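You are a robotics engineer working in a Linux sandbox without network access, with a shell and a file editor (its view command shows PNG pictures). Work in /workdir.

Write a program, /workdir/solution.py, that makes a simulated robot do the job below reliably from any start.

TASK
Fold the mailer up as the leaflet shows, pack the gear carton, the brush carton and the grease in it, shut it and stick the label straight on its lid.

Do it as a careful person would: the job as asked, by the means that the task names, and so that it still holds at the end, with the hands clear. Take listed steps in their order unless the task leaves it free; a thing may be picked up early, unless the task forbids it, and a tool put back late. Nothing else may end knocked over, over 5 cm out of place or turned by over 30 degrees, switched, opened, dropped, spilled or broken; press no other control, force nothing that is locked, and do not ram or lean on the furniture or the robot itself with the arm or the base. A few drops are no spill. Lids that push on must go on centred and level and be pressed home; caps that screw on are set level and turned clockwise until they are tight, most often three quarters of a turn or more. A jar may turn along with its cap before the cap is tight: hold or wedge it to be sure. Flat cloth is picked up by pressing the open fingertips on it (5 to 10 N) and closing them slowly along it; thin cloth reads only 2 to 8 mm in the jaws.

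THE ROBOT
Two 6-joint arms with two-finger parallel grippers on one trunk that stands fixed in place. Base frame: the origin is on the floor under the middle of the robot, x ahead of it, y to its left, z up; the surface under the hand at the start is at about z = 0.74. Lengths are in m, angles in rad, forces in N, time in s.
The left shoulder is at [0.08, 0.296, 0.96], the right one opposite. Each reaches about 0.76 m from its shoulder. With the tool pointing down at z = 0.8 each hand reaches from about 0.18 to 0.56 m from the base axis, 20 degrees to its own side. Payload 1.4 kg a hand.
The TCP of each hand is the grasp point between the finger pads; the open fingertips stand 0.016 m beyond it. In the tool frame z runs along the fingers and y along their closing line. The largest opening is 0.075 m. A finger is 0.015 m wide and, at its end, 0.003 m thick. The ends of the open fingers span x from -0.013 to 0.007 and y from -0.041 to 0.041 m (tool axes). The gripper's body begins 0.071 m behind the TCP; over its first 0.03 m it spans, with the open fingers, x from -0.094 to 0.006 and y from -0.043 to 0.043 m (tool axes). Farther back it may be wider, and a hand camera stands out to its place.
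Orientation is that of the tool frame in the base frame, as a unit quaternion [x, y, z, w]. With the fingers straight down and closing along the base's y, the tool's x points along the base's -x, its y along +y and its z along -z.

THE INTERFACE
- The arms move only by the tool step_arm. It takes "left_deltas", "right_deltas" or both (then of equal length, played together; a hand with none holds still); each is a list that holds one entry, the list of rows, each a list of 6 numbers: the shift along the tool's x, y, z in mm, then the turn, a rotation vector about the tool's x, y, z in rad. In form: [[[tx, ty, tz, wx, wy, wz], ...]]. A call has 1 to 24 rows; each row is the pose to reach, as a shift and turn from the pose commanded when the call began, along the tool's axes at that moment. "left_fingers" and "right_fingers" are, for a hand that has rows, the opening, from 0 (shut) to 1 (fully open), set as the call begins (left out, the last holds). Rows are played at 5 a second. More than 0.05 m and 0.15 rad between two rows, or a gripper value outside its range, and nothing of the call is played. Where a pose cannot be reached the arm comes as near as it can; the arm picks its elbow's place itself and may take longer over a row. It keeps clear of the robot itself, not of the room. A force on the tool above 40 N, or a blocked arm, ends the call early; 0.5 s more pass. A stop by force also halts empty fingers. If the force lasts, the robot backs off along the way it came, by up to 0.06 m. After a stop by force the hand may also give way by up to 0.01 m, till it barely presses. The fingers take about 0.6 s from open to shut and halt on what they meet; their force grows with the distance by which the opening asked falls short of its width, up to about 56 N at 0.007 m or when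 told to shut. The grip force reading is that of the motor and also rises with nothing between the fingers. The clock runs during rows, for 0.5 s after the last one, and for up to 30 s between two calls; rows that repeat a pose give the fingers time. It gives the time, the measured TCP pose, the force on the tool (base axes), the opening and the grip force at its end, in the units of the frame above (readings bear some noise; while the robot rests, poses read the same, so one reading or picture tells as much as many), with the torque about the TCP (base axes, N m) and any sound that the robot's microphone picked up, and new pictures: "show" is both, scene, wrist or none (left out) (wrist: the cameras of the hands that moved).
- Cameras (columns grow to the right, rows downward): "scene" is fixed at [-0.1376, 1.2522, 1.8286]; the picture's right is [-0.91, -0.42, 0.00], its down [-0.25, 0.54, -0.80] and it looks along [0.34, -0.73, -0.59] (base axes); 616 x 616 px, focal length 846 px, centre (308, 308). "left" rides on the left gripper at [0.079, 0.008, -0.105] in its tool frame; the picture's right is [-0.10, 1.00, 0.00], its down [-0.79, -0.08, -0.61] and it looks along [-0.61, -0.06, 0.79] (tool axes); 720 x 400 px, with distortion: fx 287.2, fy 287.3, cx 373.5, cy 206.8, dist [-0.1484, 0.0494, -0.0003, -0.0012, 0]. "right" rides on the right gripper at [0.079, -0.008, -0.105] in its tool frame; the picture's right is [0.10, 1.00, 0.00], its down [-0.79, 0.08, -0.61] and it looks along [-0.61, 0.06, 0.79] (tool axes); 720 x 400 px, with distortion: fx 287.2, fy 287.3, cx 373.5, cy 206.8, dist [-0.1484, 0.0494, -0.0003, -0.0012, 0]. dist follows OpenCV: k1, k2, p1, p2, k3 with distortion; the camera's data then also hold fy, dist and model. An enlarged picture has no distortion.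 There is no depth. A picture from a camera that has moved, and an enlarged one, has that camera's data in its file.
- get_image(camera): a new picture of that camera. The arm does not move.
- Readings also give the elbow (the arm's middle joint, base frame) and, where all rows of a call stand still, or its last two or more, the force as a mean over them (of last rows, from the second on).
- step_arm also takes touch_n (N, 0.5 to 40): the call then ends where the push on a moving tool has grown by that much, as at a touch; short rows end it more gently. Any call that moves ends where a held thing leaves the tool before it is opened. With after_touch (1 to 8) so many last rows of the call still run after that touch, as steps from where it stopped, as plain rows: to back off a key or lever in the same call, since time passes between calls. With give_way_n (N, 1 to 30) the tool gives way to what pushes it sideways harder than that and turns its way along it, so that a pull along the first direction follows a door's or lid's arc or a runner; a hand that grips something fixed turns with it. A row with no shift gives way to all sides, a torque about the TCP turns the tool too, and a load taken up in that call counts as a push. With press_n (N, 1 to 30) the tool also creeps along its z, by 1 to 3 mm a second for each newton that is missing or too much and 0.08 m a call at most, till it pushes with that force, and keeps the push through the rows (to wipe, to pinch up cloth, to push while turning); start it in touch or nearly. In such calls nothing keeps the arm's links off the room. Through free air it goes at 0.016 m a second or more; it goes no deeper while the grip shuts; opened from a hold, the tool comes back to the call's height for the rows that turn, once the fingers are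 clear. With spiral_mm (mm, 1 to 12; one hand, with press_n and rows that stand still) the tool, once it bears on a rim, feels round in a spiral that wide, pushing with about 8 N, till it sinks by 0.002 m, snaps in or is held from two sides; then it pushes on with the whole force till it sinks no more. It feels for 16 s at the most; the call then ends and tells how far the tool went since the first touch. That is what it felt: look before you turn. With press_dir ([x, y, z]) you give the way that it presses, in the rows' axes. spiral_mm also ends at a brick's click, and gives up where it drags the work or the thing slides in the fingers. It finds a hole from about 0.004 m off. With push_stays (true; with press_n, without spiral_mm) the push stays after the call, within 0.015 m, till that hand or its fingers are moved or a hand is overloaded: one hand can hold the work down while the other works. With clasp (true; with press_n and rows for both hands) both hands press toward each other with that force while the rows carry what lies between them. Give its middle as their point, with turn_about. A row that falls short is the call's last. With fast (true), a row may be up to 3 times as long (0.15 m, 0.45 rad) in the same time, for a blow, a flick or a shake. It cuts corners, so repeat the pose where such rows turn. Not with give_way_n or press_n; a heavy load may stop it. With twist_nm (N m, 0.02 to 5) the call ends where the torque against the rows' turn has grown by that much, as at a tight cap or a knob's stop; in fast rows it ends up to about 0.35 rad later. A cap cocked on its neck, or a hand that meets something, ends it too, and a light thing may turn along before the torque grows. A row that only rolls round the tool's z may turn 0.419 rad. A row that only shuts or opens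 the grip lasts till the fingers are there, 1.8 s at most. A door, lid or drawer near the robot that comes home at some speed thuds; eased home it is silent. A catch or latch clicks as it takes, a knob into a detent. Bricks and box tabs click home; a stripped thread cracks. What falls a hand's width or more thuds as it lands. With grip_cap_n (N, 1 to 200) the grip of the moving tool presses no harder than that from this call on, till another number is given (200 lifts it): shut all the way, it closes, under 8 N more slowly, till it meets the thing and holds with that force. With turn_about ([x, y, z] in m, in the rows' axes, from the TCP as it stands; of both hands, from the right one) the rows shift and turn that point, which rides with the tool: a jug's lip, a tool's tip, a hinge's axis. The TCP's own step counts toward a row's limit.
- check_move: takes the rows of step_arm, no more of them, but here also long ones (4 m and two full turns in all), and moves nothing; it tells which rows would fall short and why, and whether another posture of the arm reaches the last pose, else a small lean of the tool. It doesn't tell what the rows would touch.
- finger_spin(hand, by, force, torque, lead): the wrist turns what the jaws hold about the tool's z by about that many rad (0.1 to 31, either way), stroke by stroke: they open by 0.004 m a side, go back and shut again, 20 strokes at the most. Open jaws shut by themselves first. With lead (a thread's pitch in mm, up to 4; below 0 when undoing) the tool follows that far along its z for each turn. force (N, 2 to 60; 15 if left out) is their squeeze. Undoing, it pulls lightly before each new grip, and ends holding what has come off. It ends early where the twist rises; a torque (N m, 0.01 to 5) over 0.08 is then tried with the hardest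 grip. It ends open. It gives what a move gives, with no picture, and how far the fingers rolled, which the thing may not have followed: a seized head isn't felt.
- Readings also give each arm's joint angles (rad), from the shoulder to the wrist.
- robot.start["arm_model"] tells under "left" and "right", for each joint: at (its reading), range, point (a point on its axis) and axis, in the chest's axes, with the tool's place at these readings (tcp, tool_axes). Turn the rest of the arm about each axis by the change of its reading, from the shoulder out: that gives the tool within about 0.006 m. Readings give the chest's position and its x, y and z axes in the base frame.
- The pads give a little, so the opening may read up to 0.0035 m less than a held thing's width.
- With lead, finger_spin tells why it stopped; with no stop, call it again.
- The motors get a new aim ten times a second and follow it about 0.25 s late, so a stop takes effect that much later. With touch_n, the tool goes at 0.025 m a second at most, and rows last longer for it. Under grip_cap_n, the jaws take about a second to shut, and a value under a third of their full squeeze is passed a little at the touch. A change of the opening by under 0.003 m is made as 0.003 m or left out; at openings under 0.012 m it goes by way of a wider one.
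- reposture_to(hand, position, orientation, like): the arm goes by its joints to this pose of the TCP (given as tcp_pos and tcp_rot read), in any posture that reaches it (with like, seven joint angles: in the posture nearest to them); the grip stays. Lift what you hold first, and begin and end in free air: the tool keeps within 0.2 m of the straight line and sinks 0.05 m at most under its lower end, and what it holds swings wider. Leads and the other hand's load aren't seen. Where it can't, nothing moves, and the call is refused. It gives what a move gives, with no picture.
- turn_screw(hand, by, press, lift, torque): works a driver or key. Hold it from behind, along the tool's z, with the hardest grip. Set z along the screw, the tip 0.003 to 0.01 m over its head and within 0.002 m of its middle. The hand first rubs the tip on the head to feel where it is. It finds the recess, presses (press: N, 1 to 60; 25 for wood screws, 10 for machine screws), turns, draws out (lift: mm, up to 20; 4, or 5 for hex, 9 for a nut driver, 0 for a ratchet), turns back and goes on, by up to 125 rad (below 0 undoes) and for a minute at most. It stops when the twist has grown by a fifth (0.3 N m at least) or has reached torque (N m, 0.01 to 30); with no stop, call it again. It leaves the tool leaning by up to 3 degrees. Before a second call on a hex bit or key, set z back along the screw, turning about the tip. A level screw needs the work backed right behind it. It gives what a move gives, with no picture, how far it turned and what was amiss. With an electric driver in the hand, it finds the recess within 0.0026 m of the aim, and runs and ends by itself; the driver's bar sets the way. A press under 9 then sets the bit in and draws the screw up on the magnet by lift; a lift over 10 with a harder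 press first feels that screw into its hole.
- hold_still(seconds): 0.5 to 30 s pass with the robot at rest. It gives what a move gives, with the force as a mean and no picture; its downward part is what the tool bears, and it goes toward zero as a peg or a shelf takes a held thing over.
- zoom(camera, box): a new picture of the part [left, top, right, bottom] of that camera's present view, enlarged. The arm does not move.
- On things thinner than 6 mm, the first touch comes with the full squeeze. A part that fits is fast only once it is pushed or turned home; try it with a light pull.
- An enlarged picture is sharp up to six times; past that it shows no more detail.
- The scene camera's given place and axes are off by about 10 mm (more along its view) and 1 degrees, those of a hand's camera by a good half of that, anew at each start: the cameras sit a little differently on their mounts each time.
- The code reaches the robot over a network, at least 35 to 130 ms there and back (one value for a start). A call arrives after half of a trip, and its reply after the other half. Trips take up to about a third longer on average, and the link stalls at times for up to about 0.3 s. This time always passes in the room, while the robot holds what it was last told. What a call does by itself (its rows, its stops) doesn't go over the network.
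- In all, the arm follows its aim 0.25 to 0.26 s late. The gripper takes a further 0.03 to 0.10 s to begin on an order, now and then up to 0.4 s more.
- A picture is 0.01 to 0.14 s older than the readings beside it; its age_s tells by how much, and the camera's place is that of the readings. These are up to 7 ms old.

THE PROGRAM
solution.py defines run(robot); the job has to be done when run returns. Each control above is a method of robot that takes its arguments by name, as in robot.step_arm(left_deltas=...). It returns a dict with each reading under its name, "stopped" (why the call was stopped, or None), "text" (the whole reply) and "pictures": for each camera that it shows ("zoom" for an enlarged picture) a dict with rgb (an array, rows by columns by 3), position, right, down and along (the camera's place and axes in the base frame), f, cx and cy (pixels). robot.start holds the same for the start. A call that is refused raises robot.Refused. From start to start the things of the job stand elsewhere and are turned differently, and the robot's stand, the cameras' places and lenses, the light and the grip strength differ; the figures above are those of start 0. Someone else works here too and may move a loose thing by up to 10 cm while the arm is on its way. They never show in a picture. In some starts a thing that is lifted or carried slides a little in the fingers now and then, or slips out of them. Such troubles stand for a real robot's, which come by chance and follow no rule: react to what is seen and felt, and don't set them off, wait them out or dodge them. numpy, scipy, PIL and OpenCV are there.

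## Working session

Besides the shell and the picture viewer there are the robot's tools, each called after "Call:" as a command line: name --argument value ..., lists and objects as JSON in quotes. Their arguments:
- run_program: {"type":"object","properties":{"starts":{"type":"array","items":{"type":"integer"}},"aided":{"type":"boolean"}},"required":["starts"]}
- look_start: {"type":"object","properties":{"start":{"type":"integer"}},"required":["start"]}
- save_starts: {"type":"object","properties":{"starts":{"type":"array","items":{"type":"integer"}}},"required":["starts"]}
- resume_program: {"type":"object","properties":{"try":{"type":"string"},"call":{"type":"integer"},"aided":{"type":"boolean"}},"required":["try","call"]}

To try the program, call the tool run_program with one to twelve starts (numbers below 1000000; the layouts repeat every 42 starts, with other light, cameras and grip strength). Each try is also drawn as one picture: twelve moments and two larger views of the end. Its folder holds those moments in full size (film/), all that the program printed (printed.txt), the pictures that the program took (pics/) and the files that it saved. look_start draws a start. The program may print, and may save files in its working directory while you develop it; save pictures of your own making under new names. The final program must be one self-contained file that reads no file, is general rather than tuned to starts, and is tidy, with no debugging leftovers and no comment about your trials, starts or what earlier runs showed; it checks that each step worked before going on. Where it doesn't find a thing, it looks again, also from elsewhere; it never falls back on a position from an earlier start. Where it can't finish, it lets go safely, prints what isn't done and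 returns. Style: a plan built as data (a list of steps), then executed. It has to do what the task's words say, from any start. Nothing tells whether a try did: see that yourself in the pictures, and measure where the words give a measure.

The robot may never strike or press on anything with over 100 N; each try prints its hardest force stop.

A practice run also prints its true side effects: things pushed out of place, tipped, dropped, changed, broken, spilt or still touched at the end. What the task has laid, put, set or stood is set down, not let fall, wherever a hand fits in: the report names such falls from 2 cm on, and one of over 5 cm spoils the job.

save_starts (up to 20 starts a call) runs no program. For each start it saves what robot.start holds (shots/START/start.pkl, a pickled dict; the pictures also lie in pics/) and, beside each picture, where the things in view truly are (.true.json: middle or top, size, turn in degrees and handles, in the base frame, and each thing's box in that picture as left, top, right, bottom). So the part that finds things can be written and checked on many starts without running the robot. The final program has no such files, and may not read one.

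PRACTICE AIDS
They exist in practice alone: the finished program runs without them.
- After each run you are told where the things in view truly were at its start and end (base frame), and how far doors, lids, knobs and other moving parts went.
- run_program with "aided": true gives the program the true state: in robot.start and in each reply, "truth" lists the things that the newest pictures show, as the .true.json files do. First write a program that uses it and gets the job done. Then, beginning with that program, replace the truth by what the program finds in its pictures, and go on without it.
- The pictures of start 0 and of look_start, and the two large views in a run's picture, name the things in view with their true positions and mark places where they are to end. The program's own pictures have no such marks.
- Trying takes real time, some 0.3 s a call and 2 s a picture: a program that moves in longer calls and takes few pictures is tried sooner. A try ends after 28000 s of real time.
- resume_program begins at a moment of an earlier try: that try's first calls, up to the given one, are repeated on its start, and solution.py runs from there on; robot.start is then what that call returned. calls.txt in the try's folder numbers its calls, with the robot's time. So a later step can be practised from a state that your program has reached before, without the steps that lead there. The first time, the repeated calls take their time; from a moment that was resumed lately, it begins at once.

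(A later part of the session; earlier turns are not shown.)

```bash
cd /workdir; for s in 15 29 21 7 2 4 0; do echo "== $s"; grep -E 'label \[|^!!!!|^##' runs/087_start$s/log.txt | cut -c1-150; done; echo; cat runs/087_start20/log.txt | cut -c1-220; tail -n 3 /tmp/dry_*.out
```

```text
== 15
## label 3
            label [137.5 -131.5 -10.3] z 815.0 tilt 0
            label [137.5 -131.5 -10.3] z 815.0 tilt 0
            label [138.9 -123.6 -11.3] z 820.0 tilt 5
            label [139.6 -119.7 -11.3] z 829.0 tilt 18
            label [141.0 -117.9 -11.3] z 828.0 tilt 0
            label [141.0 -117.9 -10.3] z 832.0 tilt 19
            label [140.2 -116.7 -10.3] z 843.0 tilt 45
            label [138.8 -129.7 -10.3] z 878.0 tilt 71
            label [20.8 15.6 -0.3] z 781.0 tilt 49
            label [20.8 15.6 -0.3] z 781.0 tilt 49
            label [22.0 5.3 -1.3] z 752.0 tilt 0
            label [22.0 5.3 -0.3] z 752.0 tilt 0
            label [22.0 5.3 -0.3] z 752.0 tilt 0
            label [21.6 3.3 -0.3] z 749.0 tilt 0
            label [22.5 2.1 -0.3] z 745.0 tilt 0
            label [22.5 2.1 -0.3] z 745.0 tilt 0
            label [22.5 2.1 -0.3] z 745.0 tilt 0
            label [22.5 2.1 -0.3] z 744.0 tilt 0
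            label [22.5 2.1 -0.3] z 744.0 tilt 0
            label [22.5 2.1 -0.3] z 744.0 tilt 0
            label [22.5 2.1 -0.3] z 743.0 tilt 0
            label [22.5 2.1 -0.3] z 743.0 tilt 0
            label [22.5 2.1 -0.3] z 743.0 tilt 0
            label [22.5 2.1 -0.3] z 743.0 tilt 0
            label [22.5 2.1 -0.3] z 743.0 tilt 0
            label [22.5 2.1 -0.3] z 743.0 tilt 0
            label [22.5 2.1 -0.3] z 744.0 tilt 0
            label [22.5 2.1 -0.3] z 744.0 tilt 0
            label [22.5 2.1 -0.3] z 744.0 tilt 0
            label [22.5 2.1 -0.3] z 743.0 tilt 0
            label [22.5 2.1 -0.3] z 743.0 tilt 0
            label [22.5 2.1 -0.3] z 743.0 tilt 0
            label [22.5 2.1 -0.3] z 743.0 tilt 0
            label [22.5 2.1 -0.3] z 744.0 tilt 1
            label [22.5 2.1 -0.3] z 744.0 tilt 1
            label [22.5 2.1 -0.3] z 744.0 tilt 1
## end call 59 t 110 pics 10 cpu 4 real 103
== 29
## label 3
            label [363.8 -206.5 -40.9] z 815.0 tilt 0
            label [363.8 -206.5 -40.9] z 815.0 tilt 0
            label [366.9 -199.9 -40.9] z 819.0 tilt 5
            label [369.4 -197.3 -40.9] z 830.0 tilt 25
            label [365.4 -202.7 -41.9] z 832.0 tilt 19
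            label [366.9 -199.9 -41.9] z 837.0 tilt 32
            label [364.8 -200.6 -40.9] z 849.0 tilt 58
            label [361.6 -207.1 -41.9] z 890.0 tilt 72
            label [20.6 8.6 -0.9] z 791.0 tilt 49
            label [20.6 8.6 -0.9] z 791.0 tilt 49
            label [21.3 -4.7 -0.9] z 756.0 tilt 11
            label [21.2 -5.7 -0.9] z 756.0 tilt 11
            label [21.2 -5.7 -0.9] z 756.0 tilt 15
            label [21.2 -5.7 -1.9] z 756.0 tilt 13
            label [20.7 -8.6 -1.9] z 753.0 tilt 16
            label [21.5 -9.8 -1.9] z 746.0 tilt 7
            label [21.5 -9.8 -1.9] z 746.0 tilt 7
            label [21.5 -9.8 -1.9] z 743.0 tilt 0
            label [21.5 -9.8 -1.9] z 743.0 tilt 0
            label [21.5 -9.8 -1.9] z 743.0 tilt 0
            label [21.5 -9.8 -1.9] z 743.0 tilt 0
            label [21.3 -10.8 -0.9] z 743.0 tilt 0
            label [21.3 -10.8 -0.9] z 743.0 tilt 0
            label [21.3 -10.8 -0.9] z 743.0 tilt 0
            label [21.3 -10.8 -0.9] z 743.0 tilt 0
            label [21.3 -10.8 -0.9] z 743.0 tilt 0
            label [21.3 -10.8 -0.9] z 743.0 tilt 0
            label [21.3 -10.8 -0.9] z 743.0 tilt 0
            label [21.3 -10.8 -0.9] z 743.0 tilt 0
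            label [21.3 -10.8 -0.9] z 743.0 tilt 0
            label [21.3 -10.8 -0.9] z 743.0 tilt 0
            label [21.3 -10.8 -0.9] z 743.0 tilt 0
            label [21.3 -10.8 -0.9] z 743.0 tilt 0
            label [21.3 -10.8 -0.9] z 743.0 tilt 0
            label [21.3 -10.8 -0.9] z 743.0 tilt 0
            label [21.3 -10.8 -0.9] z 743.0 tilt 0
## end call 60 t 115 pics 10 cpu 5 real 104
== 21
## label 3
            label [352.4 -84.5 -32.1] z 815.0 tilt 0
            label [352.4 -84.5 -32.1] z 815.0 tilt 0
            label [352.6 -83.5 -32.1] z 820.0 tilt 0
            label [353.7 -82.7 -32.1] z 824.0 tilt 1
            label [353.9 -81.7 -32.1] z 824.0 tilt 0
            label [355.1 -80.9 -32.1] z 828.0 tilt 16
            label [355.6 -77.9 -32.1] z 840.0 tilt 38
            label [355.4 -78.9 -32.1] z 882.0 tilt 44
            label [24.7 14.5 -1.1] z 784.0 tilt 48
            label [24.7 14.5 -1.1] z 784.0 tilt 49
            label [24.4 1.3 -1.1] z 753.0 tilt 0
            label [24.4 1.3 -1.1] z 753.0 tilt 0
            label [24.4 1.3 -1.1] z 753.0 tilt 0
            label [25.2 0.2 -1.1] z 751.0 tilt 0
            label [24.8 -1.8 -1.1] z 747.0 tilt 0
            label [24.6 -2.8 -1.1] z 744.0 tilt 0
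            label [24.6 -2.8 -1.1] z 744.0 tilt 0
            label [24.6 -2.8 -1.1] z 744.0 tilt 0
            label [24.6 -2.8 -1.1] z 744.0 tilt 0
            label [24.6 -2.8 -1.1] z 744.0 tilt 0
            label [24.6 -2.8 -1.1] z 743.0 tilt 0
            label [24.6 -2.8 -1.1] z 743.0 tilt 0
            label [24.6 -2.8 -1.1] z 743.0 tilt 0
            label [24.6 -2.8 -1.1] z 743.0 tilt 0
            label [24.6 -2.8 -1.1] z 743.0 tilt 0
            label [24.6 -2.8 -1.1] z 743.0 tilt 0
            label [24.6 -2.8 -1.1] z 743.0 tilt 0
            label [24.6 -2.8 -1.1] z 743.0 tilt 0
            label [24.6 -2.8 -1.1] z 743.0 tilt 0
            label [24.6 -2.8 -1.1] z 743.0 tilt 0
            label [24.6 -2.8 -1.1] z 743.0 tilt 0
            label [24.6 -2.8 -1.1] z 743.0 tilt 0
            label [24.6 -2.8 -1.1] z 743.0 tilt 0
            label [24.6 -2.8 -1.1] z 743.0 tilt 0
            label [24.6 -2.8 -1.1] z 743.0 tilt 0
            label [24.6 -2.8 -1.1] z 743.0 tilt 0
## end call 59 t 111 pics 10 cpu 5 real 103
== 7
## label 3
            label [337.7 -144.2 -33.0] z 815.0 tilt 0
            label [337.7 -144.2 -33.0] z 815.0 tilt 0
            label [337.7 -144.2 -33.0] z 824.0 tilt 14
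            label [339.2 -141.4 -33.0] z 827.0 tilt 7
            label [339.9 -143.6 -33.0] z 826.0 tilt 3
            label [340.2 -141.6 -33.0] z 831.0 tilt 22
            label [339.7 -138.5 -33.0] z 843.0 tilt 44
            label [339.0 -142.4 -33.0] z 885.0 tilt 54
            label [22.0 11.9 1.0] z 785.0 tilt 49
            label [22.0 11.9 1.0] z 785.0 tilt 49
            label [21.9 -0.3 0.0] z 754.0 tilt 1
            label [21.9 -0.3 0.0] z 754.0 tilt 1
            label [21.9 -0.3 0.0] z 754.0 tilt 4
            label [20.9 -0.1 0.0] z 754.0 tilt 0
            label [21.3 -3.3 0.0] z 750.0 tilt 0
            label [21.2 -4.3 0.0] z 744.0 tilt 0
            label [21.2 -4.3 0.0] z 744.0 tilt 0
            label [21.2 -4.3 0.0] z 743.0 tilt 0
            label [21.2 -4.3 0.0] z 743.0 tilt 0
            label [21.2 -4.3 0.0] z 743.0 tilt 0
            label [21.0 -5.2 0.0] z 743.0 tilt 0
            label [21.0 -5.2 0.0] z 743.0 tilt 0
            label [21.0 -5.2 0.0] z 743.0 tilt 0
            label [21.0 -5.2 0.0] z 743.0 tilt 0
            label [21.0 -5.2 0.0] z 743.0 tilt 0
            label [21.0 -5.2 0.0] z 743.0 tilt 0
            label [21.0 -5.2 0.0] z 743.0 tilt 0
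            label [21.0 -5.2 0.0] z 743.0 tilt 0
            label [21.0 -5.2 0.0] z 743.0 tilt 0
            label [21.0 -5.2 0.0] z 743.0 tilt 0
            label [21.0 -5.2 0.0] z 743.0 tilt 0
            label [21.0 -5.2 0.0] z 743.0 tilt 0
            label [21.0 -5.2 0.0] z 743.0 tilt 0
            label [21.0 -5.2 0.0] z 743.0 tilt 0
            label [21.0 -5.2 0.0] z 743.0 tilt 0
            label [21.0 -5.2 0.0] z 743.0 tilt 0
## end call 58 t 101 pics 10 cpu 4 real 92
== 2
## label 3
            label [392.2 -182.7 -20.9] z 815.0 tilt 0
            label [392.2 -182.7 -20.9] z 815.0 tilt 0
            label [392.2 -182.7 -20.9] z 819.0 tilt 0
            label [392.5 -180.7 -20.9] z 823.0 tilt 0
            label [392.7 -179.7 -19.9] z 824.0 tilt 1
            label [394.8 -179.1 -20.9] z 828.0 tilt 16
            label [395.2 -177.1 -20.9] z 840.0 tilt 39
            label [394.2 -176.9 -20.9] z 883.0 tilt 45
            label [20.3 13.2 -0.9] z 781.0 tilt 49
            label [20.3 13.2 -0.9] z 781.0 tilt 49
            label [22.4 1.6 -0.9] z 753.0 tilt 0
            label [21.5 2.8 -0.9] z 753.0 tilt 0
            label [21.5 2.8 -0.9] z 753.0 tilt 0
            label [21.4 1.8 -0.9] z 753.0 tilt 0
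            label [22.0 -0.3 -0.9] z 748.0 tilt 0
            label [21.8 -1.3 -0.9] z 743.0 tilt 0
            label [21.8 -1.3 -0.9] z 743.0 tilt 0
            label [21.8 -1.3 -0.9] z 743.0 tilt 0
            label [21.8 -1.3 -0.9] z 743.0 tilt 0
            label [21.8 -1.3 -0.9] z 743.0 tilt 0
            label [21.8 -1.3 -0.9] z 743.0 tilt 0
            label [21.8 -1.3 -0.9] z 743.0 tilt 0
            label [21.8 -1.3 -0.9] z 743.0 tilt 0
            label [21.8 -1.3 -0.9] z 743.0 tilt 0
            label [21.8 -1.3 -0.9] z 743.0 tilt 0
            label [21.8 -1.3 -0.9] z 743.0 tilt 0
            label [21.8 -1.3 -0.9] z 743.0 tilt 0
            label [21.8 -1.3 -0.9] z 743.0 tilt 0
            label [21.8 -1.3 -0.9] z 743.0 tilt 0
            label [21.8 -1.3 -0.9] z 743.0 tilt 0
            label [21.8 -1.3 -0.9] z 743.0 tilt 0
            label [21.8 -1.3 -0.9] z 743.0 tilt 0
            label [21.8 -1.3 -0.9] z 743.0 tilt 0
            label [21.8 -1.3 -0.9] z 743.0 tilt 0
            label [21.8 -1.3 -0.9] z 743.0 tilt 0
            label [21.8 -1.3 -0.9] z 743.0 tilt 0
## end call 59 t 110 pics 10 cpu 4 real 102
== 4
## label 3
            label [287.1 144.8 8.1] z 815.0 tilt 0
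            label [287.1 144.8 8.1] z 814.0 tilt 0
            label [286.1 144.9 8.1] z 819.0 tilt 0
            label [286.7 147.9 8.1] z 824.0 tilt 0
            label [286.7 147.9 8.1] z 825.0 tilt 2
            label [285.8 149.1 8.1] z 829.0 tilt 19
            label [285.2 151.2 8.1] z 840.0 tilt 39
            label [283.9 149.4 8.1] z 883.0 tilt 44
            label [19.6 13.8 0.1] z 782.0 tilt 49
            label [19.6 13.8 0.1] z 782.0 tilt 49
            label [19.7 2.6 -0.9] z 753.0 tilt 0
            label [19.7 2.6 -0.9] z 753.0 tilt 0
            label [19.7 2.6 -0.9] z 753.0 tilt 0
            label [19.4 0.6 -0.9] z 750.0 tilt 0
            label [20.0 -1.5 -0.9] z 744.0 tilt 0
            label [20.0 -1.5 -0.9] z 744.0 tilt 0
            label [20.0 -1.5 -0.9] z 744.0 tilt 0
            label [20.0 -1.5 -0.9] z 744.0 tilt 0
            label [20.0 -1.5 -0.9] z 744.0 tilt 0
            label [20.0 -1.5 -0.9] z 744.0 tilt 0
            label [20.0 -1.5 -0.9] z 744.0 tilt 0
            label [20.0 -1.5 -0.9] z 744.0 tilt 0
            label [20.0 -1.5 -0.9] z 744.0 tilt 0
            label [20.0 -1.5 -0.9] z 744.0 tilt 0
            label [20.0 -1.5 -0.9] z 744.0 tilt 0
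            label [20.0 -1.5 -0.9] z 744.0 tilt 0
            label [20.0 -1.5 -0.9] z 744.0 tilt 0
            label [20.0 -1.5 -0.9] z 744.0 tilt 0
            label [20.0 -1.5 -0.9] z 744.0 tilt 0
            label [20.0 -1.5 -0.9] z 744.0 tilt 0
            label [20.0 -1.5 -0.9] z 744.0 tilt 0
            label [20.0 -1.5 -0.9] z 744.0 tilt 0
            label [20.0 -1.5 -0.9] z 743.0 tilt 0
            label [20.0 -1.5 -0.9] z 743.0 tilt 0
            label [20.0 -1.5 -0.9] z 743.0 tilt 0
            label [20.0 -1.5 -0.9] z 743.0 tilt 0
## end call 59 t 103 pics 10 cpu 4 real 93
== 0
## label 3
            label [263.4 23.5 18.5] z 815.0 tilt 0
            label [263.4 23.5 18.5] z 815.0 tilt 0
            label [262.6 24.7 18.5] z 820.0 tilt 0
            label [262.0 26.8 18.5] z 824.0 tilt 0
            label [260.8 26.0 18.5] z 824.0 tilt 1
            label [261.3 29.0 18.5] z 829.0 tilt 17
            label [260.7 31.1 18.5] z 840.0 tilt 39
            label [261.5 30.0 18.5] z 883.0 tilt 44
            label [23.6 14.0 -0.5] z 784.0 tilt 49
            label [23.5 13.0 -0.5] z 783.0 tilt 50
            label [22.6 3.0 -0.5] z 753.0 tilt 0
            label [22.6 3.0 -0.5] z 753.0 tilt 0
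            label [22.6 3.0 -0.5] z 753.0 tilt 0
            label [23.4 1.8 -0.5] z 751.0 tilt 0
            label [22.9 -1.2 -0.5] z 743.0 tilt 0
!!!! the right hand can't reach [ 0.34 -0.08  0.75]
            label [22.9 -1.2 -0.5] z 743.0 tilt 0
            label [22.9 -1.2 -0.5] z 743.0 tilt 0
            label [22.9 -1.2 -0.5] z 743.0 tilt 0
            label [22.9 -1.2 -0.5] z 743.0 tilt 0
            label [22.9 -1.2 -0.5] z 743.0 tilt 0
            label [22.9 -1.2 -0.5] z 743.0 tilt 0
            label [22.9 -1.2 -0.5] z 743.0 tilt 0
            label [22.9 -1.2 -0.5] z 743.0 tilt 0
            label [22.9 -1.2 -0.5] z 743.0 tilt 0
            label [22.9 -1.2 -0.5] z 743.0 tilt 0
            label [22.9 -1.2 -0.5] z 743.0 tilt 0
            label [22.9 -1.2 -0.5] z 743.0 tilt 0
            label [22.9 -1.2 -0.5] z 743.0 tilt 0
            label [22.9 -1.2 -0.5] z 743.0 tilt 0
            label [22.9 -1.2 -0.5] z 743.0 tilt 0
            label [22.9 -1.2 -0.5] z 743.0 tilt 0
            label [22.9 -1.2 -0.5] z 743.0 tilt 0
            label [22.9 -1.2 -0.5] z 743.0 tilt 0
## end call 63 t 111 pics 11 cpu 5 real 97

gauge [-3.8 5.9 0.2]
edge 0.149 leaflet [682 -135 85] [0.15 0.46 0.3 ] pinch Pinch(cast=Cast(worker='right', side=-1), slope=40, skew=0)
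## label 3
  do label  R-1 - try 0 3
   notice label 5 [368 -349 29] [-2.1 0.8 -0.7]
     . 7 R [310 -121 76] m[-0 2 1] F[-1 2 -1] w23.9  box[-51.4 -101.0 -33.8]
            label [294.1 -69.0 20.2] z 815.0 tilt 0
     . 8 R [298 -92 75] m[1 1 2] F[0 -0 0] w23.9  box[-51.4 -101.0 -33.8]
            label [294.1 -69.0 20.2] z 815.0 tilt 0
     . 9 R [300 -93 80] m[0 0 1] F[0 -0 1] w12.0  box[-51.4 -101.0 -33.8]
            label [294.3 -68.0 20.2] z 819.0 tilt 0
     . 10 R [298 -88 89] m[1 -0 0] F[0 0 0] w12.0  box[-51.4 -101.0 -33.8]
            label [293.7 -65.9 20.2] z 824.0 tilt 0
     . 11 R [299 -93 85] m[1 1 -0] F[-0 -0 -0] w0.2  box[-51.4 -101.0 -33.8]
            label [292.7 -65.7 20.2] z 824.0 tilt 0
     . 12 R [299 -89 94] m[0 -0 0] F[0 -1 0] w0.2  box[-51.4 -101.0 -33.8]
            label [293.0 -63.8 19.2] z 829.0 tilt 21
     . 13 R [297 -83 117] m[-1 0 1] F[-0 0 -0] w0.2  box[-51.4 -101.0 -33.8]
            label [293.3 -61.8 19.2] z 840.0 tilt 38
     . 14 R [296 -83 162] m[0 -0 1] F[0 -0 1] w0.2  box[-51.4 -101.0 -33.8]
            label [293.2 -62.8 19.2] z 882.0 tilt 45
   notice label 15 False 
   reach right 0.007 [0.68 0.17 2.61 -0.34 1.93 2.05] near [0.64 0.15 2.56 -0.29 1.81 1.99] ideal [0.68 0.19 2.61 -0.35 1.90 1.96] err [-0.00 0.01 0.00 -0.01 -0.03 -0.10]
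!!!! the right hand can't reach [ 0.39 -0.07  0.82]
  let go 15
  do label  R-1 - try 1 15
     . 16 R [296 -83 162] m[0 -0 1] F[0 -0 1] w0.2  box[-51.4 -101.0 -33.8]
            label [293.2 -62.8 19.2] z 882.0 tilt 45
   notice label 17 False 
   reach right 0.029 [0.59 0.16 2.56 -0.32 1.87 2.03] near [0.51 0.15 2.51 -0.29 1.82 2.01] ideal [0.59 0.18 2.56 -0.32 1.85 1.93] err [-0.00 0.01 0.00 -0.01 -0.03 -0.10]
!!!! the right hand can't reach [ 0.41 -0.08  0.84]
  let go 17
            label [293.2 -62.8 19.2] z 882.0 tilt 45
## end call 18 t 33 pics 4 cpu 3 real 29
==> /tmp/dry_15.out <==

==> /tmp/dry_29.out <==
```

```bash
cd /workdir; cat src/g_moves.py
```

```text
# ---------------------------------------------------------------- folding the walls

def over_finger(under, away, then):
    """The holder lifts its end of the blank, a finger goes under it, and the floor is pressed on the bench again."""
    grip, lean = BRIDGES[0].tip, hinge(np.array([-0.215, 0, 0]), [0, 1, 0], -5.7 * DEG)
    brace = then[1] * [-1, -1, 0]
    return [Move({WORKER: [raised(away, 80), raised(away, 25)]}, fingers={WORKER: 0.0}), Move({HOLDER: grip}, rest=0),
            Move({HOLDER: lean @ grip}, 0.005, lean=lean, span=Bridge.span),
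            Move({WORKER: [away, under]}, 0.007),
            Move({HOLDER: [(grip, brace), (grip, brace + press(11))], WORKER: then}, 0.004, lean=np.eye(4))]


def lift_front_moves(angles, peak=78):
    """The finger wedges the wall up by its edge; twice, since a fresh crease is stiff."""
    contact = ("front", (62, -104), (62, -113), {0: (90, 25, -38)})
    path = arc(angles, "front", contact, 28, peak, 3.0, 2.0)
    back = slack(arc(angles, "front", contact, peak - 6, spring_back(peak) - 15))
    under = shifted(path[0][0], 0, -7, 0)
    away = shifted(under, 0, -22, 0)
    lift = over_finger(under, away, path[0])
    return lift + [Move({WORKER: path[1:]}, 0.006, card={"front": 40}, dwell=1), Move({WORKER: back + [away]}, 0.01)] \
        + lift[1:] + [Move({WORKER: path[1:]}, 0.006, card={"front": peak}, dwell=1),
                      Move({WORKER: back + [shifted(back[-1], 0, -15, 50)]}, 0.012, card={"front": spring_back(peak)})]


def front_moves(angles, peak=148):
    """The finger's flank pushes the wall's edge until the wall is steep, then the fingertips press it down."""
    contact = ("front", (45, -104), (45, -113), {30: (90, 30, -22), 100: (90, 30, -5)})
    path = arc(angles, "front", contact, angles["front"], peak, 2.6, 3.0)
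    first = shifted(path[0][0], 0, -8, -2)
    back = slack(arc(angles, "front", contact, peak - 6, spring_back(peak) - 15))
    return [Move({WORKER: [raised(first, 70), raised(first, 8), first]}, fingers={WORKER: 0.0}),
            Move({WORKER: [path[0][0]] + path[:2]}, 0.005), Move({WORKER: path[2:4]}, 0.006),
            Move({WORKER: path[4:8]}, 0.006, card={"front": 85}),
            Move({WORKER: path[8:]}, 0.007, card={"front": peak}, exact=True, dwell=3),
            Move({WORKER: back + [raised(back[-1], 50)]}, 0.015, card={"front": spring_back(peak)})]


BACK_STANCES = {27: (0, 10, 55), 90: (30, 10, 30), 150: (50, 0, 20)}
TUCK_CONTACT = ("tuck", (55, 242), (77, 242), BACK_STANCES)


def lifting_tuck(angles, last, x=55, inward=0.7):
    """Path that swings the back wall up by the tuck flap, with a push that keeps the finger under the flap.
    The steeper the flap, the lower the fingertips aim, so that its round corner stays above them."""
    path = []
    for back in np.linspace(angles["back"], last, int(np.ceil((last - angles["back"]) / 8)) + 1):
        y = np.interp(back, (27, 60), (241, 228))
        path += arc({**angles, "lid": 9}, "back", ("tuck", (x, y), (77, y), BACK_STANCES), back, back, 1.2)
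    return [(tip, push + [-inward, 0, 0]) for tip, push in path]


def lift_back_moves(angles, peak=65):
    under = hand_at(62, 242, 6, BACK_STANCES[27])
    back = slack(arc(angles, "back", TUCK_CONTACT, peak, spring_back(peak) - 14))
    return over_finger(under, shifted(under, 38, 0, 0), (under, np.array([-0.7, 0, 0.5]))) \
        + [Move({WORKER: lifting_tuck({**angles, "back": 4}, peak)}, 0.014, card={"back": peak}, dwell=1),
           Move({WORKER: back + [shifted(back[-1], 50, 0, 15)]}, 0.025, card={"back": spring_back(peak)})]


def back_moves(angles, peak=150):
    """The finger lifts the tuck flap from its side, slides down the lid and presses the wall."""
    now, stances = angles["back"], BACK_STANCES
    wall = ("back", (50, 102), (50, 102), stances)
    first = arc(angles, "back", TUCK_CONTACT, now - 7, now - 7)[0][0]
    away = shifted(first, 62, 0, 3)
    rise = lifting_tuck({**angles, "back": min(now, 55)}, 90, 36, 0.5)
    over = [arc({**angles, "lid": 3}, "back", ("lid", (50, y), (82, 222), stances), angle, angle, force)[0]
            for y, angle, force in ((185, 112, 1.0), (170, 124, 1.1), (145, 130, 1.4), (120, 133, 2.0))]
    over += arc(angles, "back", wall, 135, 135, 3.0) + arc(angles, "back", wall, peak, peak, 14)
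    back = slack(arc(angles, "back", wall, peak - 6, 125))
    back += slack(arc(angles, "back", ("lid", (50, 185), (82, 222), stances), 112, spring_back(peak) - 15))
    return [Move({WORKER: [raised(away, 60), away, first]}, fingers={WORKER: 0.0}),
            Move({WORKER: rise[:3]}, 0.012), Move({WORKER: rise[3:5]}, 0.012), Move({WORKER: rise[5:]}, 0.016, card={"back": 92}),
            Move({WORKER: over[:-1]}, 0.014, card={"back": 140}),
            Move({WORKER: over[-1]}, 0.014, card={"back": peak}, dwell=3),
            Move({WORKER: back}, 0.02, card={"back": spring_back(peak)}, rest=0),
            Move({WORKER: shifted(back[-1], 60, 0, 20)}, 0.02)]


def ear_moves(angles, end, peak=161):
    """Push an ear round from its outer face, far enough for it to spring back to square."""
    ear, sign = f"right {end} ear", 1 if end == "back" else -1
    stances = {0: (0, 30, 40), 70: (0, 32, 30), 120: (0, 45, 30)} if end == "back" else {0: (100, 45, 0)}
    contact = (ear, (133, 78 * sign), (133, 92 * sign), stances)
    path = arc(angles, ear, contact, angles[ear], peak, 1.0)
    back = slack(arc(angles, ear, contact, peak - 8, 135 if end == "back" else spring_back(peak) - 25))
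    first = shifted(path[0][0], 0, 9 * sign, 0)
    if end == "back":
        way_in = [shifted(first, 60, -25, 70), shifted(first, 45, 0, 25), shifted(first, 25, 0, 3)]
    else:
        way_in = [raised(first, 70)]
    return [Move({WORKER: way_in + [first]}, 0.02, fingers={WORKER: 0.0}),
            Move({WORKER: path}, 0.008, card={ear: peak}, exact=True, dwell=2),
            Move({WORKER: back + [raised(back[-1], 55)]}, 0.012,
                 card={"right front ear": angles["right front ear"], ear: spring_back(peak)})]


def square_back_moves(angles, peak=93):
    """Folding the ears leaves the back wall leaning; a push on the lid's wing stands it up again."""
    contact = ("right wing", (115, 178), (130, 178), {0: (10, 25, 48)})
    path = arc({**angles, "lid": 6, "right wing": 6}, "back", contact, angles["back"], peak, 0.8)
    first = slack(arc(angles, "back", contact, angles["back"] - 8, angles["back"] - 8))[0]
    last = slack(arc(angles, "back", contact, 76, 76))[0]
    return [Move({WORKER: [shifted(first, 60, -50, 30), shifted(first, 45, 0, 15), first]}, fingers={WORKER: 0.0}),
            Move({WORKER: path}, 0.014, card={"back": peak}, exact=True),
            Move({WORKER: [last, shifted(last, 50, 0, 15)]}, 0.012, card={"back": 87})]


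SIDE_CONTACT = ("right inner", (190, -10), (212, -10), {15: (0, 25, 40), 50: (0, 30, 42), 90: (0, 38, 22)})
ROLLED = {"right outer": 90, "right top": 82, "right inner": 98}
LOCKED = {**ROLLED, "right front ear": 90, "right back ear": 90}


def raise_side_moves(angles):
    """The holder tips the box back so that a finger gets under the side flap's end and swings it upright."""
    grip, give = WALL_PINCH.tip, 0 if angles["left inner"] > 45 else 12
    tipped = [tilted(HALF_DEPTH, -24 * share) @ hinge(np.array([0, -HALF_DEPTH * MM, 0]), [1, 0, 0], give * share * DEG) @ grip
              for share in (0, 0.5, 1)]
    path = arc(angles, "right outer", SIDE_CONTACT, 14, 97, 0.9, 0.4)
    back = slack(arc(angles, "right outer", SIDE_CONTACT, 85, 35))
    under = hand_at(198, -26, 7, (0, 25, 42))
    away = shifted(under, 36, 0, 0)
    return [Move({WORKER: [raised(away, 100), raised(away, 50)]}, fingers={WORKER: 0.0}),
            Move({HOLDER: tipped}, 0.006, lean=tilted(HALF_DEPTH, -24)),
            Move({WORKER: [away, under]}, 0.01),
            Move({HOLDER: [tipped[2], tipped[1], raised(grip, 2)], WORKER: [under, raised(under, 5), path[0]]}, 0.005,
                 card={"right outer": 14}, lean=np.eye(4)),
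            Move({HOLDER: (grip, press(8))}),
            Move({WORKER: path}, 0.014, card={"right outer": 97}, dwell=2),
            Move({WORKER: back + [shifted(back[-1], 15, 0, 60)]}, 0.025, card={"right outer": 50})]


def astride(width, roll=0):
    return hand_at(96.5 - width / 2, -6, 20, (0, 38, roll), (3, 0))


def rolled(roll):
    top = min(0.7 * roll, 88)
    return {"right outer": 91, "right top": top, "right inner": roll - top}


def rolling(roll, width=52, reach=191):
    """One open fingertip on the inner wall, which is rolled over by so many degrees."""
    frame = panel_frames(rolled(roll))["right inner"]
    x, _, z = apply(frame, np.array([reach, 0, -1.4]) * MM) / MM + [0, 0, 1.4]
    tip = hand_at(x + np.interp(roll, (60, 110), (2.5, 0)), -6, z, (0, 38, np.interp(roll, (0, 70), (22, 0))), (3, width / 2))
    return tip, np.interp(roll, (0, 40), (1, 2.2)) * frame[:3, 2] if roll < 125 else press(2.5)


def roll_flap_moves(angles):
    """One finger stands the side flap up and rolls its inner wall over."""
    roll = angles["right top"] + angles["right inner"]
    if roll < 30:
        rise = arc({**angles, **rolled(0)}, "right outer", SIDE_CONTACT, min(angles["right outer"], 55) - 7, 91, 0.8)
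    else:
        rise = arc(angles, "right outer", SIDE_CONTACT[:3] + ({0: (0, 38, 10)},), min(angles["right outer"], 80) - 7, 91, 0.8)
    rise = [(tip @ pose([0, -0.026, 0]), push) for tip, push in rise]
    first, rolls = rise[0][0], np.linspace(10 if roll < 30 else roll, 100, 10)
    return [Move({WORKER: [shifted(first, 45, 0, 45), shifted(first, 25, 0, 15), first]}, fingers={WORKER: 0.052}, grip_cap_n=200),
            Move({WORKER: rise}, 0.014, card={"right outer": 91})] \
        + [Move({WORKER: [rolling(roll) for roll in part]}, 0.007, card=rolled(part[-1])) for part in (rolls[:5], rolls[5:])]


def catch_roll_moves(angles):
    """A rolled wall that has sprung open is stood up from outside, with the other finger beyond its edge."""
    def outside(outer):
        x, _, z = apply(panel_frames({"right outer": outer})["right outer"], np.array([142, 0, -1.4]) * MM) / MM
        return hand_at(x + 8 * np.cos(outer * DEG), -6, z, (0, 38, 0), (3, -37))

    now = min(angles["right outer"], 90)
    first = shifted(outside(now), 4, 0, 0)
    return [Move({WORKER: [raised(first, 60), first]}, 0.012, {WORKER: 0.074}, grip_cap_n=200),
            Move({WORKER: [(outside(outer), np.array([-1.2, 0, 0])) for outer in np.linspace(now, 91, 5)]}, 0.006, card=rolled(117)),
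            Move({WORKER: shifted(outside(91), 7, 0, 0)}, 0.003, {WORKER: 0.06})]


def lock_side_moves(angles):
    """The fingers shut gently on the rolled wall, so that its tabs drop into their slots."""
    roll, grip = angles["right top"] + angles["right inner"], astride(12)
    if angles["right outer"] > 75 and roll > 110:
        moves = [Move({WORKER: [raised(grip, 95), raised(grip, 50)]}, fingers={WORKER: 0.036}, grip_cap_n=200),
                 Move({WORKER: grip}, 0.008)]
    else:
        moves = roll_flap_moves(angles) if roll < 95 else catch_roll_moves(angles)
        moves += [Move({WORKER: rolling(*stage)}, 0.005, {WORKER: stage[1] * MM})
                  for stage in ((120, 48, 195), (138, 42, 200), (152, 36, 206))]
        moves += [Move({WORKER: (astride(27), press(1))}, 0.003, {WORKER: 0.027})]
    return moves + [Move({WORKER: (astride(23), press(1))}, 0.003, {WORKER: 0.023}),
                    Move({WORKER: (astride(19), press(1))}, 0.003, {WORKER: 0.019}, ROLLED, clicks=2),
                    Move({WORKER: astride(14)}, 0.003, {WORKER: 0.014}, clicks=2),
                    Move({WORKER: (grip, press(2))}, fingers={WORKER: 0.0}, clicks=2, grip_cap_n=20, rest=4)] \
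        + [Move({WORKER: (astride(12, -roll), press(4))}, 0.004, clicks=2) for roll in (4, 8, 12)] \
        + [Move({WORKER: grip}, 0.01, {WORKER: 0.024}, grip_cap_n=200, rest=2),
           Move({WORKER: [raised(grip, 54), raised(grip, 80)]}, 0.015)]


def click_side_moves():
    """A press on the top of the rolled wall drives its tabs home."""
    top = hand_at(87.5, 0, 62, (0, 38, 0), CORNER)
    return [Move({WORKER: [raised(top, 45), raised(top, 8)]}, 0.012, {WORKER: 0.003}, exact=True, rest=3),
            Move({WORKER: top}, 0.003)] \
        + [Move({WORKER: (top, press(force))}, 0.005, clicks=2, rest=2) for force in (5, 9)] \
        + [Move({WORKER: [raised(top, 4), raised(top, 50)]}, 0.02)]


# ---------------------------------------------------------------- packing

def opening_for(width):
    return min(width + 0.032, 0.075)


def hover_move(grasp, width):
    return Move({WORKER: raised(grasp, 70)}, fingers={WORKER: opening_for(width)}, grip_cap_n=200, rest=2)


def pick_moves(grasp, width):
    return [Move({WORKER: raised(grasp, 35)}, rest=0), Move({WORKER: grasp}, 0.008),
            Move({WORKER: grasp}, fingers={WORKER: 0.0}, span=(width - 0.007, width + 0.003), grip_cap_n=18, rest=6),
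            Move({WORKER: [raised(grasp, 15), raised(grasp, 35)]}, 0.015, span=(width - 0.007, width + 0.003), carrying=True)]


def put_moves(grasp, width, rise):
    return [Move({WORKER: [raised(grasp, rise), raised(grasp, 15)]}, 0.02, carrying=True),
            Move({WORKER: (grasp, press(1))}, 0.004, carrying=True),
            Move({WORKER: grasp}, fingers={WORKER: width + 0.008}, grip_cap_n=200, rest=2),
            Move({WORKER: [raised(grasp, 25), raised(grasp, max(rise, 60))]}, 0.015)]


# ---------------------------------------------------------------- wings, tuck flap and lid

def wing_moves(angles, peak=152):
    """Push a wing round from behind, far enough for it to spring back to about square."""
    wing = "right wing"
    contact = (wing, (121, 181), (130, 181), {0: (90, 45, 0), 90: (75, 45, -12), 150: (55, 50, -15)})
    path = arc(angles, wing, contact, angles[wing], peak, 1.8)
    back = slack(arc(angles, wing, contact, peak - 8, spring_back(peak) - 25))
    first = shifted(path[0][0], 0, 10, 0)
    return [Move({WORKER: [shifted(first, 60, -30, 20), shifted(first, 45, 0, 10), first]}, 0.02, {WORKER: 0.0}),
            Move({WORKER: path}, 0.008, card={wing: peak}, exact=True, dwell=2),
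            Move({WORKER: back + [shifted(back[-1], 50, -20, 20)]}, 0.012, card={wing: spring_back(peak)})]


def bend_tuck_moves(angles, peak=74):
    rest = spring_back(peak)
    return [Move({HOLDER: [(TUCK_PINCH.bent(bend), press(3)) for bend in np.linspace(0, peak, 9)]}, 0.012,
                 card={"tuck": peak}, dwell=2),
            Move({HOLDER: [TUCK_PINCH.bent(bend) for bend in np.linspace(peak, rest, 5)]}, 0.012, card={"tuck": rest})]


def on_tuck(angles, lid, tuck, force=0.0):
    """The worker's fingertips on the tuck flap's face; the push has a part toward the crease, to hold the lid up."""
    frame = panel_frames({**angles, "lid": lid, "tuck": tuck})["tuck"]
    tip = behind(frame, "tuck", (0, 255), (0, 275), (75, 50, -15))
    return tip, force * (frame[:3, 2] - frame[:3, 1] * max(0.0, np.cos(tuck * DEG)))


def lower_lid_moves(angles):
    """Swing the lid down far enough for it to spring back to half open."""
    now = angles["tuck"]
    first = on_tuck(angles, angles["lid"] - 4, now)[0]
    down = [on_tuck(angles, lid, now + lid / 6, 0.3 + lid / 110) for lid in np.linspace(angles["lid"], 76, 9)]
    up = [on_tuck(angles, lid, now)[0] for lid in (66, 55, 42, 34)]
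    return [Move({WORKER: [shifted(first, 110, 0, 25), shifted(first, 30, 0, 20), first]}, 0.02, {WORKER: 0.0}),
            Move({WORKER: down}, 0.014, card={"lid": 76}, dwell=1),
            Move({WORKER: up + [shifted(up[-1], 20, -45, 0)]}, 0.014, card={"lid": 41})]


def curl_tuck_moves(angles, peak=136):
    """The shut fingers' flaring flank pushes the tuck flap's edge toward the lid's hinge, which bends the flap under."""
    def on_edge(lid, tuck, roll, force=0.0):
        _, y, z = apply(panel_frames({**angles, "lid": lid, "tuck": tuck})["tuck"], [0, 0.2755, 0]) / MM
        return hand_at(-14, y - 12 + roll / 2, z - 22, (90, 40, -roll)), force * unit(np.array([0, HALF_DEPTH - y, WALL - z]))

    path = [on_edge(*stage) for stage in np.linspace((angles["lid"], angles["tuck"], 6, 0.8), (40, 110, 6, 2.8), 9)]
    deep = [on_edge(*stage) for stage in np.linspace((39, 118, 9, 2.9), (33, peak, 19, 3.2), 4)]
    back = slack([on_edge(*stage) for stage in ((36, 120, 10), (38, 100, 6), (38, spring_back(peak) - 8, 6))])
    first = shifted(path[0][0], 0, -12, 8)
    return [Move({WORKER: [raised(first, 40), first]}, 0.015, {WORKER: 0.0}),
            Move(BACKSTOP.bracing(path[:5]), 0.005), Move(BACKSTOP.bracing(path[5:]), 0.005, card={"tuck": 110}),
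            Move(BACKSTOP.bracing(deep), 0.005, card={"lid": 33, "tuck": peak}, dwell=1),
            Move(BACKSTOP.bracing(back + [shifted(back[-1], 0, -12, 0), shifted(back[-1], 0, -12, 55)]), 0.01,
                 card={"lid": 38, "tuck": spring_back(peak)})]


def tuck_in_moves(angles, peak=117):
    """One fingertip on the flap's face takes the lid down and curls the flap; the other then sinks the lid,
    so that the flap goes in behind the front wall."""
    def leading(y, z, width=54, roll=18):
        return hand_at(12, y, z, (88, 40, -roll), (CORNER[0], width / 2))

    def curling(lid, tuck, force=0.0, down=0.0):
        face = panel_frames({**angles, "lid": lid, "tuck": tuck})["tuck"]
        _, y, z = apply(face, [0, 0.265, -CARD / 2]) / MM
        return leading(y, z + 1.4), force * face[:3, 2] + press(down)

    lid, now = angles["lid"], angles["tuck"]
    low, first = min(lid + 16, 58), curling(lid - 4, now)[0]
    dip = [curling(*stage) for stage in ((lid, now, 0.3), ((lid + low) / 2, now + 2, 1.0), (low, now + 12, 1.7))]
    curl = [curling(*stage) for stage in np.linspace((low, now + 24, 2.1, 0.4), (55, peak, 2.4, 1.4), 3)]
    moves = [Move({WORKER: [shifted(first, 0, -10, 20), first]}, 0.012, {WORKER: 0.054}),
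             Move(BACKSTOP.bracing(dip), 0.005),
             Move(BACKSTOP.bracing(curl), 0.005, card={"lid": 55, "tuck": peak}, firm=True)]
    for y, z, width, roll, forth, down in ((-44, 70, 53, 17, 1.6, 3), (-47, 64, 51, 15, 1.0, 4.2), (-55, 63, 48, 12, 0.4, 4.2)):
        last = leading(y + 0.6 * (peak - 117), z, width, roll), np.array([0, forth, -down])
        moves.append(Move(BACKSTOP.bracing(last), 0.003, {WORKER: width * MM}, firm=True))
    last = leading(-70, 60, 48, 10)
    return moves + [Move(BACKSTOP.bracing((last, press(3))), 0.003, card={"lid": 78, "tuck": 94}),
                    Move({WORKER: [last, raised(last, 20), shifted(last, 0, -10, 60)]}, 0.008)]


def press_lid_moves(angles):
    contact = ("lid", (0, 208), (0, 208), {0: (60, 35, -10)})
    path = arc({**angles, "tuck": 95}, "lid", contact, angles["lid"] - 6, 90, 2.0)
    return [Move({WORKER: [shifted(path[0][0], 0, -45, 15), raised(path[0][0], 15)]}, 0.02, {WORKER: 0.0}),
            Move({WORKER: path}, 0.005, card={"lid": 91, "tuck": 88}), Move({WORKER: (path[-1][0], press(5))}, 0.005, dwell=2),
            Move({WORKER: [path[-1][0], raised(path[-1][0], 40)]}, 0.008)]


# ---------------------------------------------------------------- the label
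# Label frame: origin in the middle of the end that stands out over the feeder, y along the label, z up.

LABEL_WIDTH, LABEL_LENGTH = 0.056, 0.080
LID_TOP = pose([0, 0, 57.2 * MM], turn([2.2 * DEG, 0, 0]))
LABEL_MIDDLE, OVERHANG, GRIPPED = 20.7, 26.7, 12.0


def label_pinch(reach, rise, slope, skew):
    """Fingertip pose in the label frame: so far in from the end and so high (mm), pointing down the slope."""
    return pose(np.array([0, reach, rise]) * MM, hand_axes(90, skew, slope - 90))


def take_label_moves(slope, skew):
    """The lower finger goes under the label's free end and bends it up at the feeder's edge while the jaws shut."""
    def lifting(bend, width):
        cos, sin = np.cos(slope * DEG), np.sin(slope * DEG)
        return label_pinch(OVERHANG * (1 - np.cos(bend * DEG)) + GRIPPED * cos + width / 2 * sin,
                           OVERHANG * np.sin(bend * DEG) - GRIPPED * sin + width / 2 * cos, slope, skew)

    width = max(24.0, (6 + GRIPPED * np.sin(slope * DEG)) / np.cos(slope * DEG))
    away, pinch = shifted(lifting(0, width), 0, -30, 0), lifting(slope, 0)
    return [Move({WORKER: [raised(away, 30), away]}, fingers={WORKER: width * MM}, grip_cap_n=200),
            Move({WORKER: lifting(0, width)}, 0.005),
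            Move({WORKER: lifting(slope / 2, width / 2)}, 0.003, {WORKER: width / 2 * MM}),
            Move({WORKER: lifting(slope, width / 2)}, 0.003),
            Move({WORKER: pinch}, 0.01, {WORKER: 0.0}, rest=4),
            Move({WORKER: shifted(pinch, 0, 3, 10)}, 0.003),
            Move({WORKER: shifted(pinch, 0, 10, 33)}, 0.004),
            Move({WORKER: shifted(pinch, 0, 10, 78)}, 0.005, {WORKER: 0.0})]


def lay_label_moves(place, side, skew, slope=48):
    """Set the label's far end down and lower the rest about it. The other hand then holds it on the lid,
    while the lower finger is drawn off its glue."""
    def holding(angle, *shift):
        free = LABEL_LENGTH / MM - GRIPPED
        at = label_pinch(GRIPPED + free * (1 - np.cos(angle * DEG)) + (slope - angle) / 40, free * np.sin(angle * DEG), slope - 3, skew)
        return place @ (shifted(at @ pose([0, -0.005, 0]), *shift) if shift else at)

    touch, pin = holding(slope + 2), pose(apply(place, [0, 0.058, 0])) @ hand_at(0, 0, 1.4, (-90 * side, 30, 0), CORNER)
    aside, low = shifted(pin, -85 * side, 45, 40), max(5, -skew / 3)
    return [Move({WORKER: [raised(touch, 30), raised(touch, 10)]}, 0.02, carrying=True),
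            Move({HOLDER: aside}, fingers={HOLDER: 0.024}, rest=0, carrying=True),
            Move({WORKER: [holding(angle) for angle in np.linspace(slope + 2, low, 7)]}, 0.003, carrying=True),
            Move({HOLDER: [shifted(pin, -30 * side, 0, 25), raised(pin, 12)]}, 0.012, rest=0),
            Move({HOLDER: [pin, (pin, press(5))]}, 0.004),
            Move({WORKER: holding(low, 0, 0, 0)}, fingers={WORKER: 0.01}, rest=2),
            Move({WORKER: holding(low, 0, -12, -1)}, 0.002), Move({WORKER: holding(low, 0, -30, 0)}, 0.003),
            Move({WORKER: holding(low, 0, -45, 50)}, 0.012),
            Move({HOLDER: [pin, raised(pin, 15), aside]}, 0.012, rest=0)]


def smooth_label_moves(place):
    """Dab the label down from its far end to its near end."""
    tips = [pose(apply(place, [0, y * MM, 0])) @ hand_at(0, 0, 1.4, (0, 15, 0), CORNER) for y in (72, 56, 40, 24, 7)]
    moves = [Move({WORKER: raised(tips[0], 40)}, fingers={WORKER: 0.028})]
    for tip in tips:
        moves += [Move({WORKER: raised(tip, 10)}, 0.02, rest=0), Move({WORKER: [tip, (tip, press(4))]}, 0.005),
                  Move({WORKER: [tip, raised(tip, 10)]}, 0.01, rest=0)]
    return moves + [Move({WORKER: raised(tips[-1], 50)})]
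```

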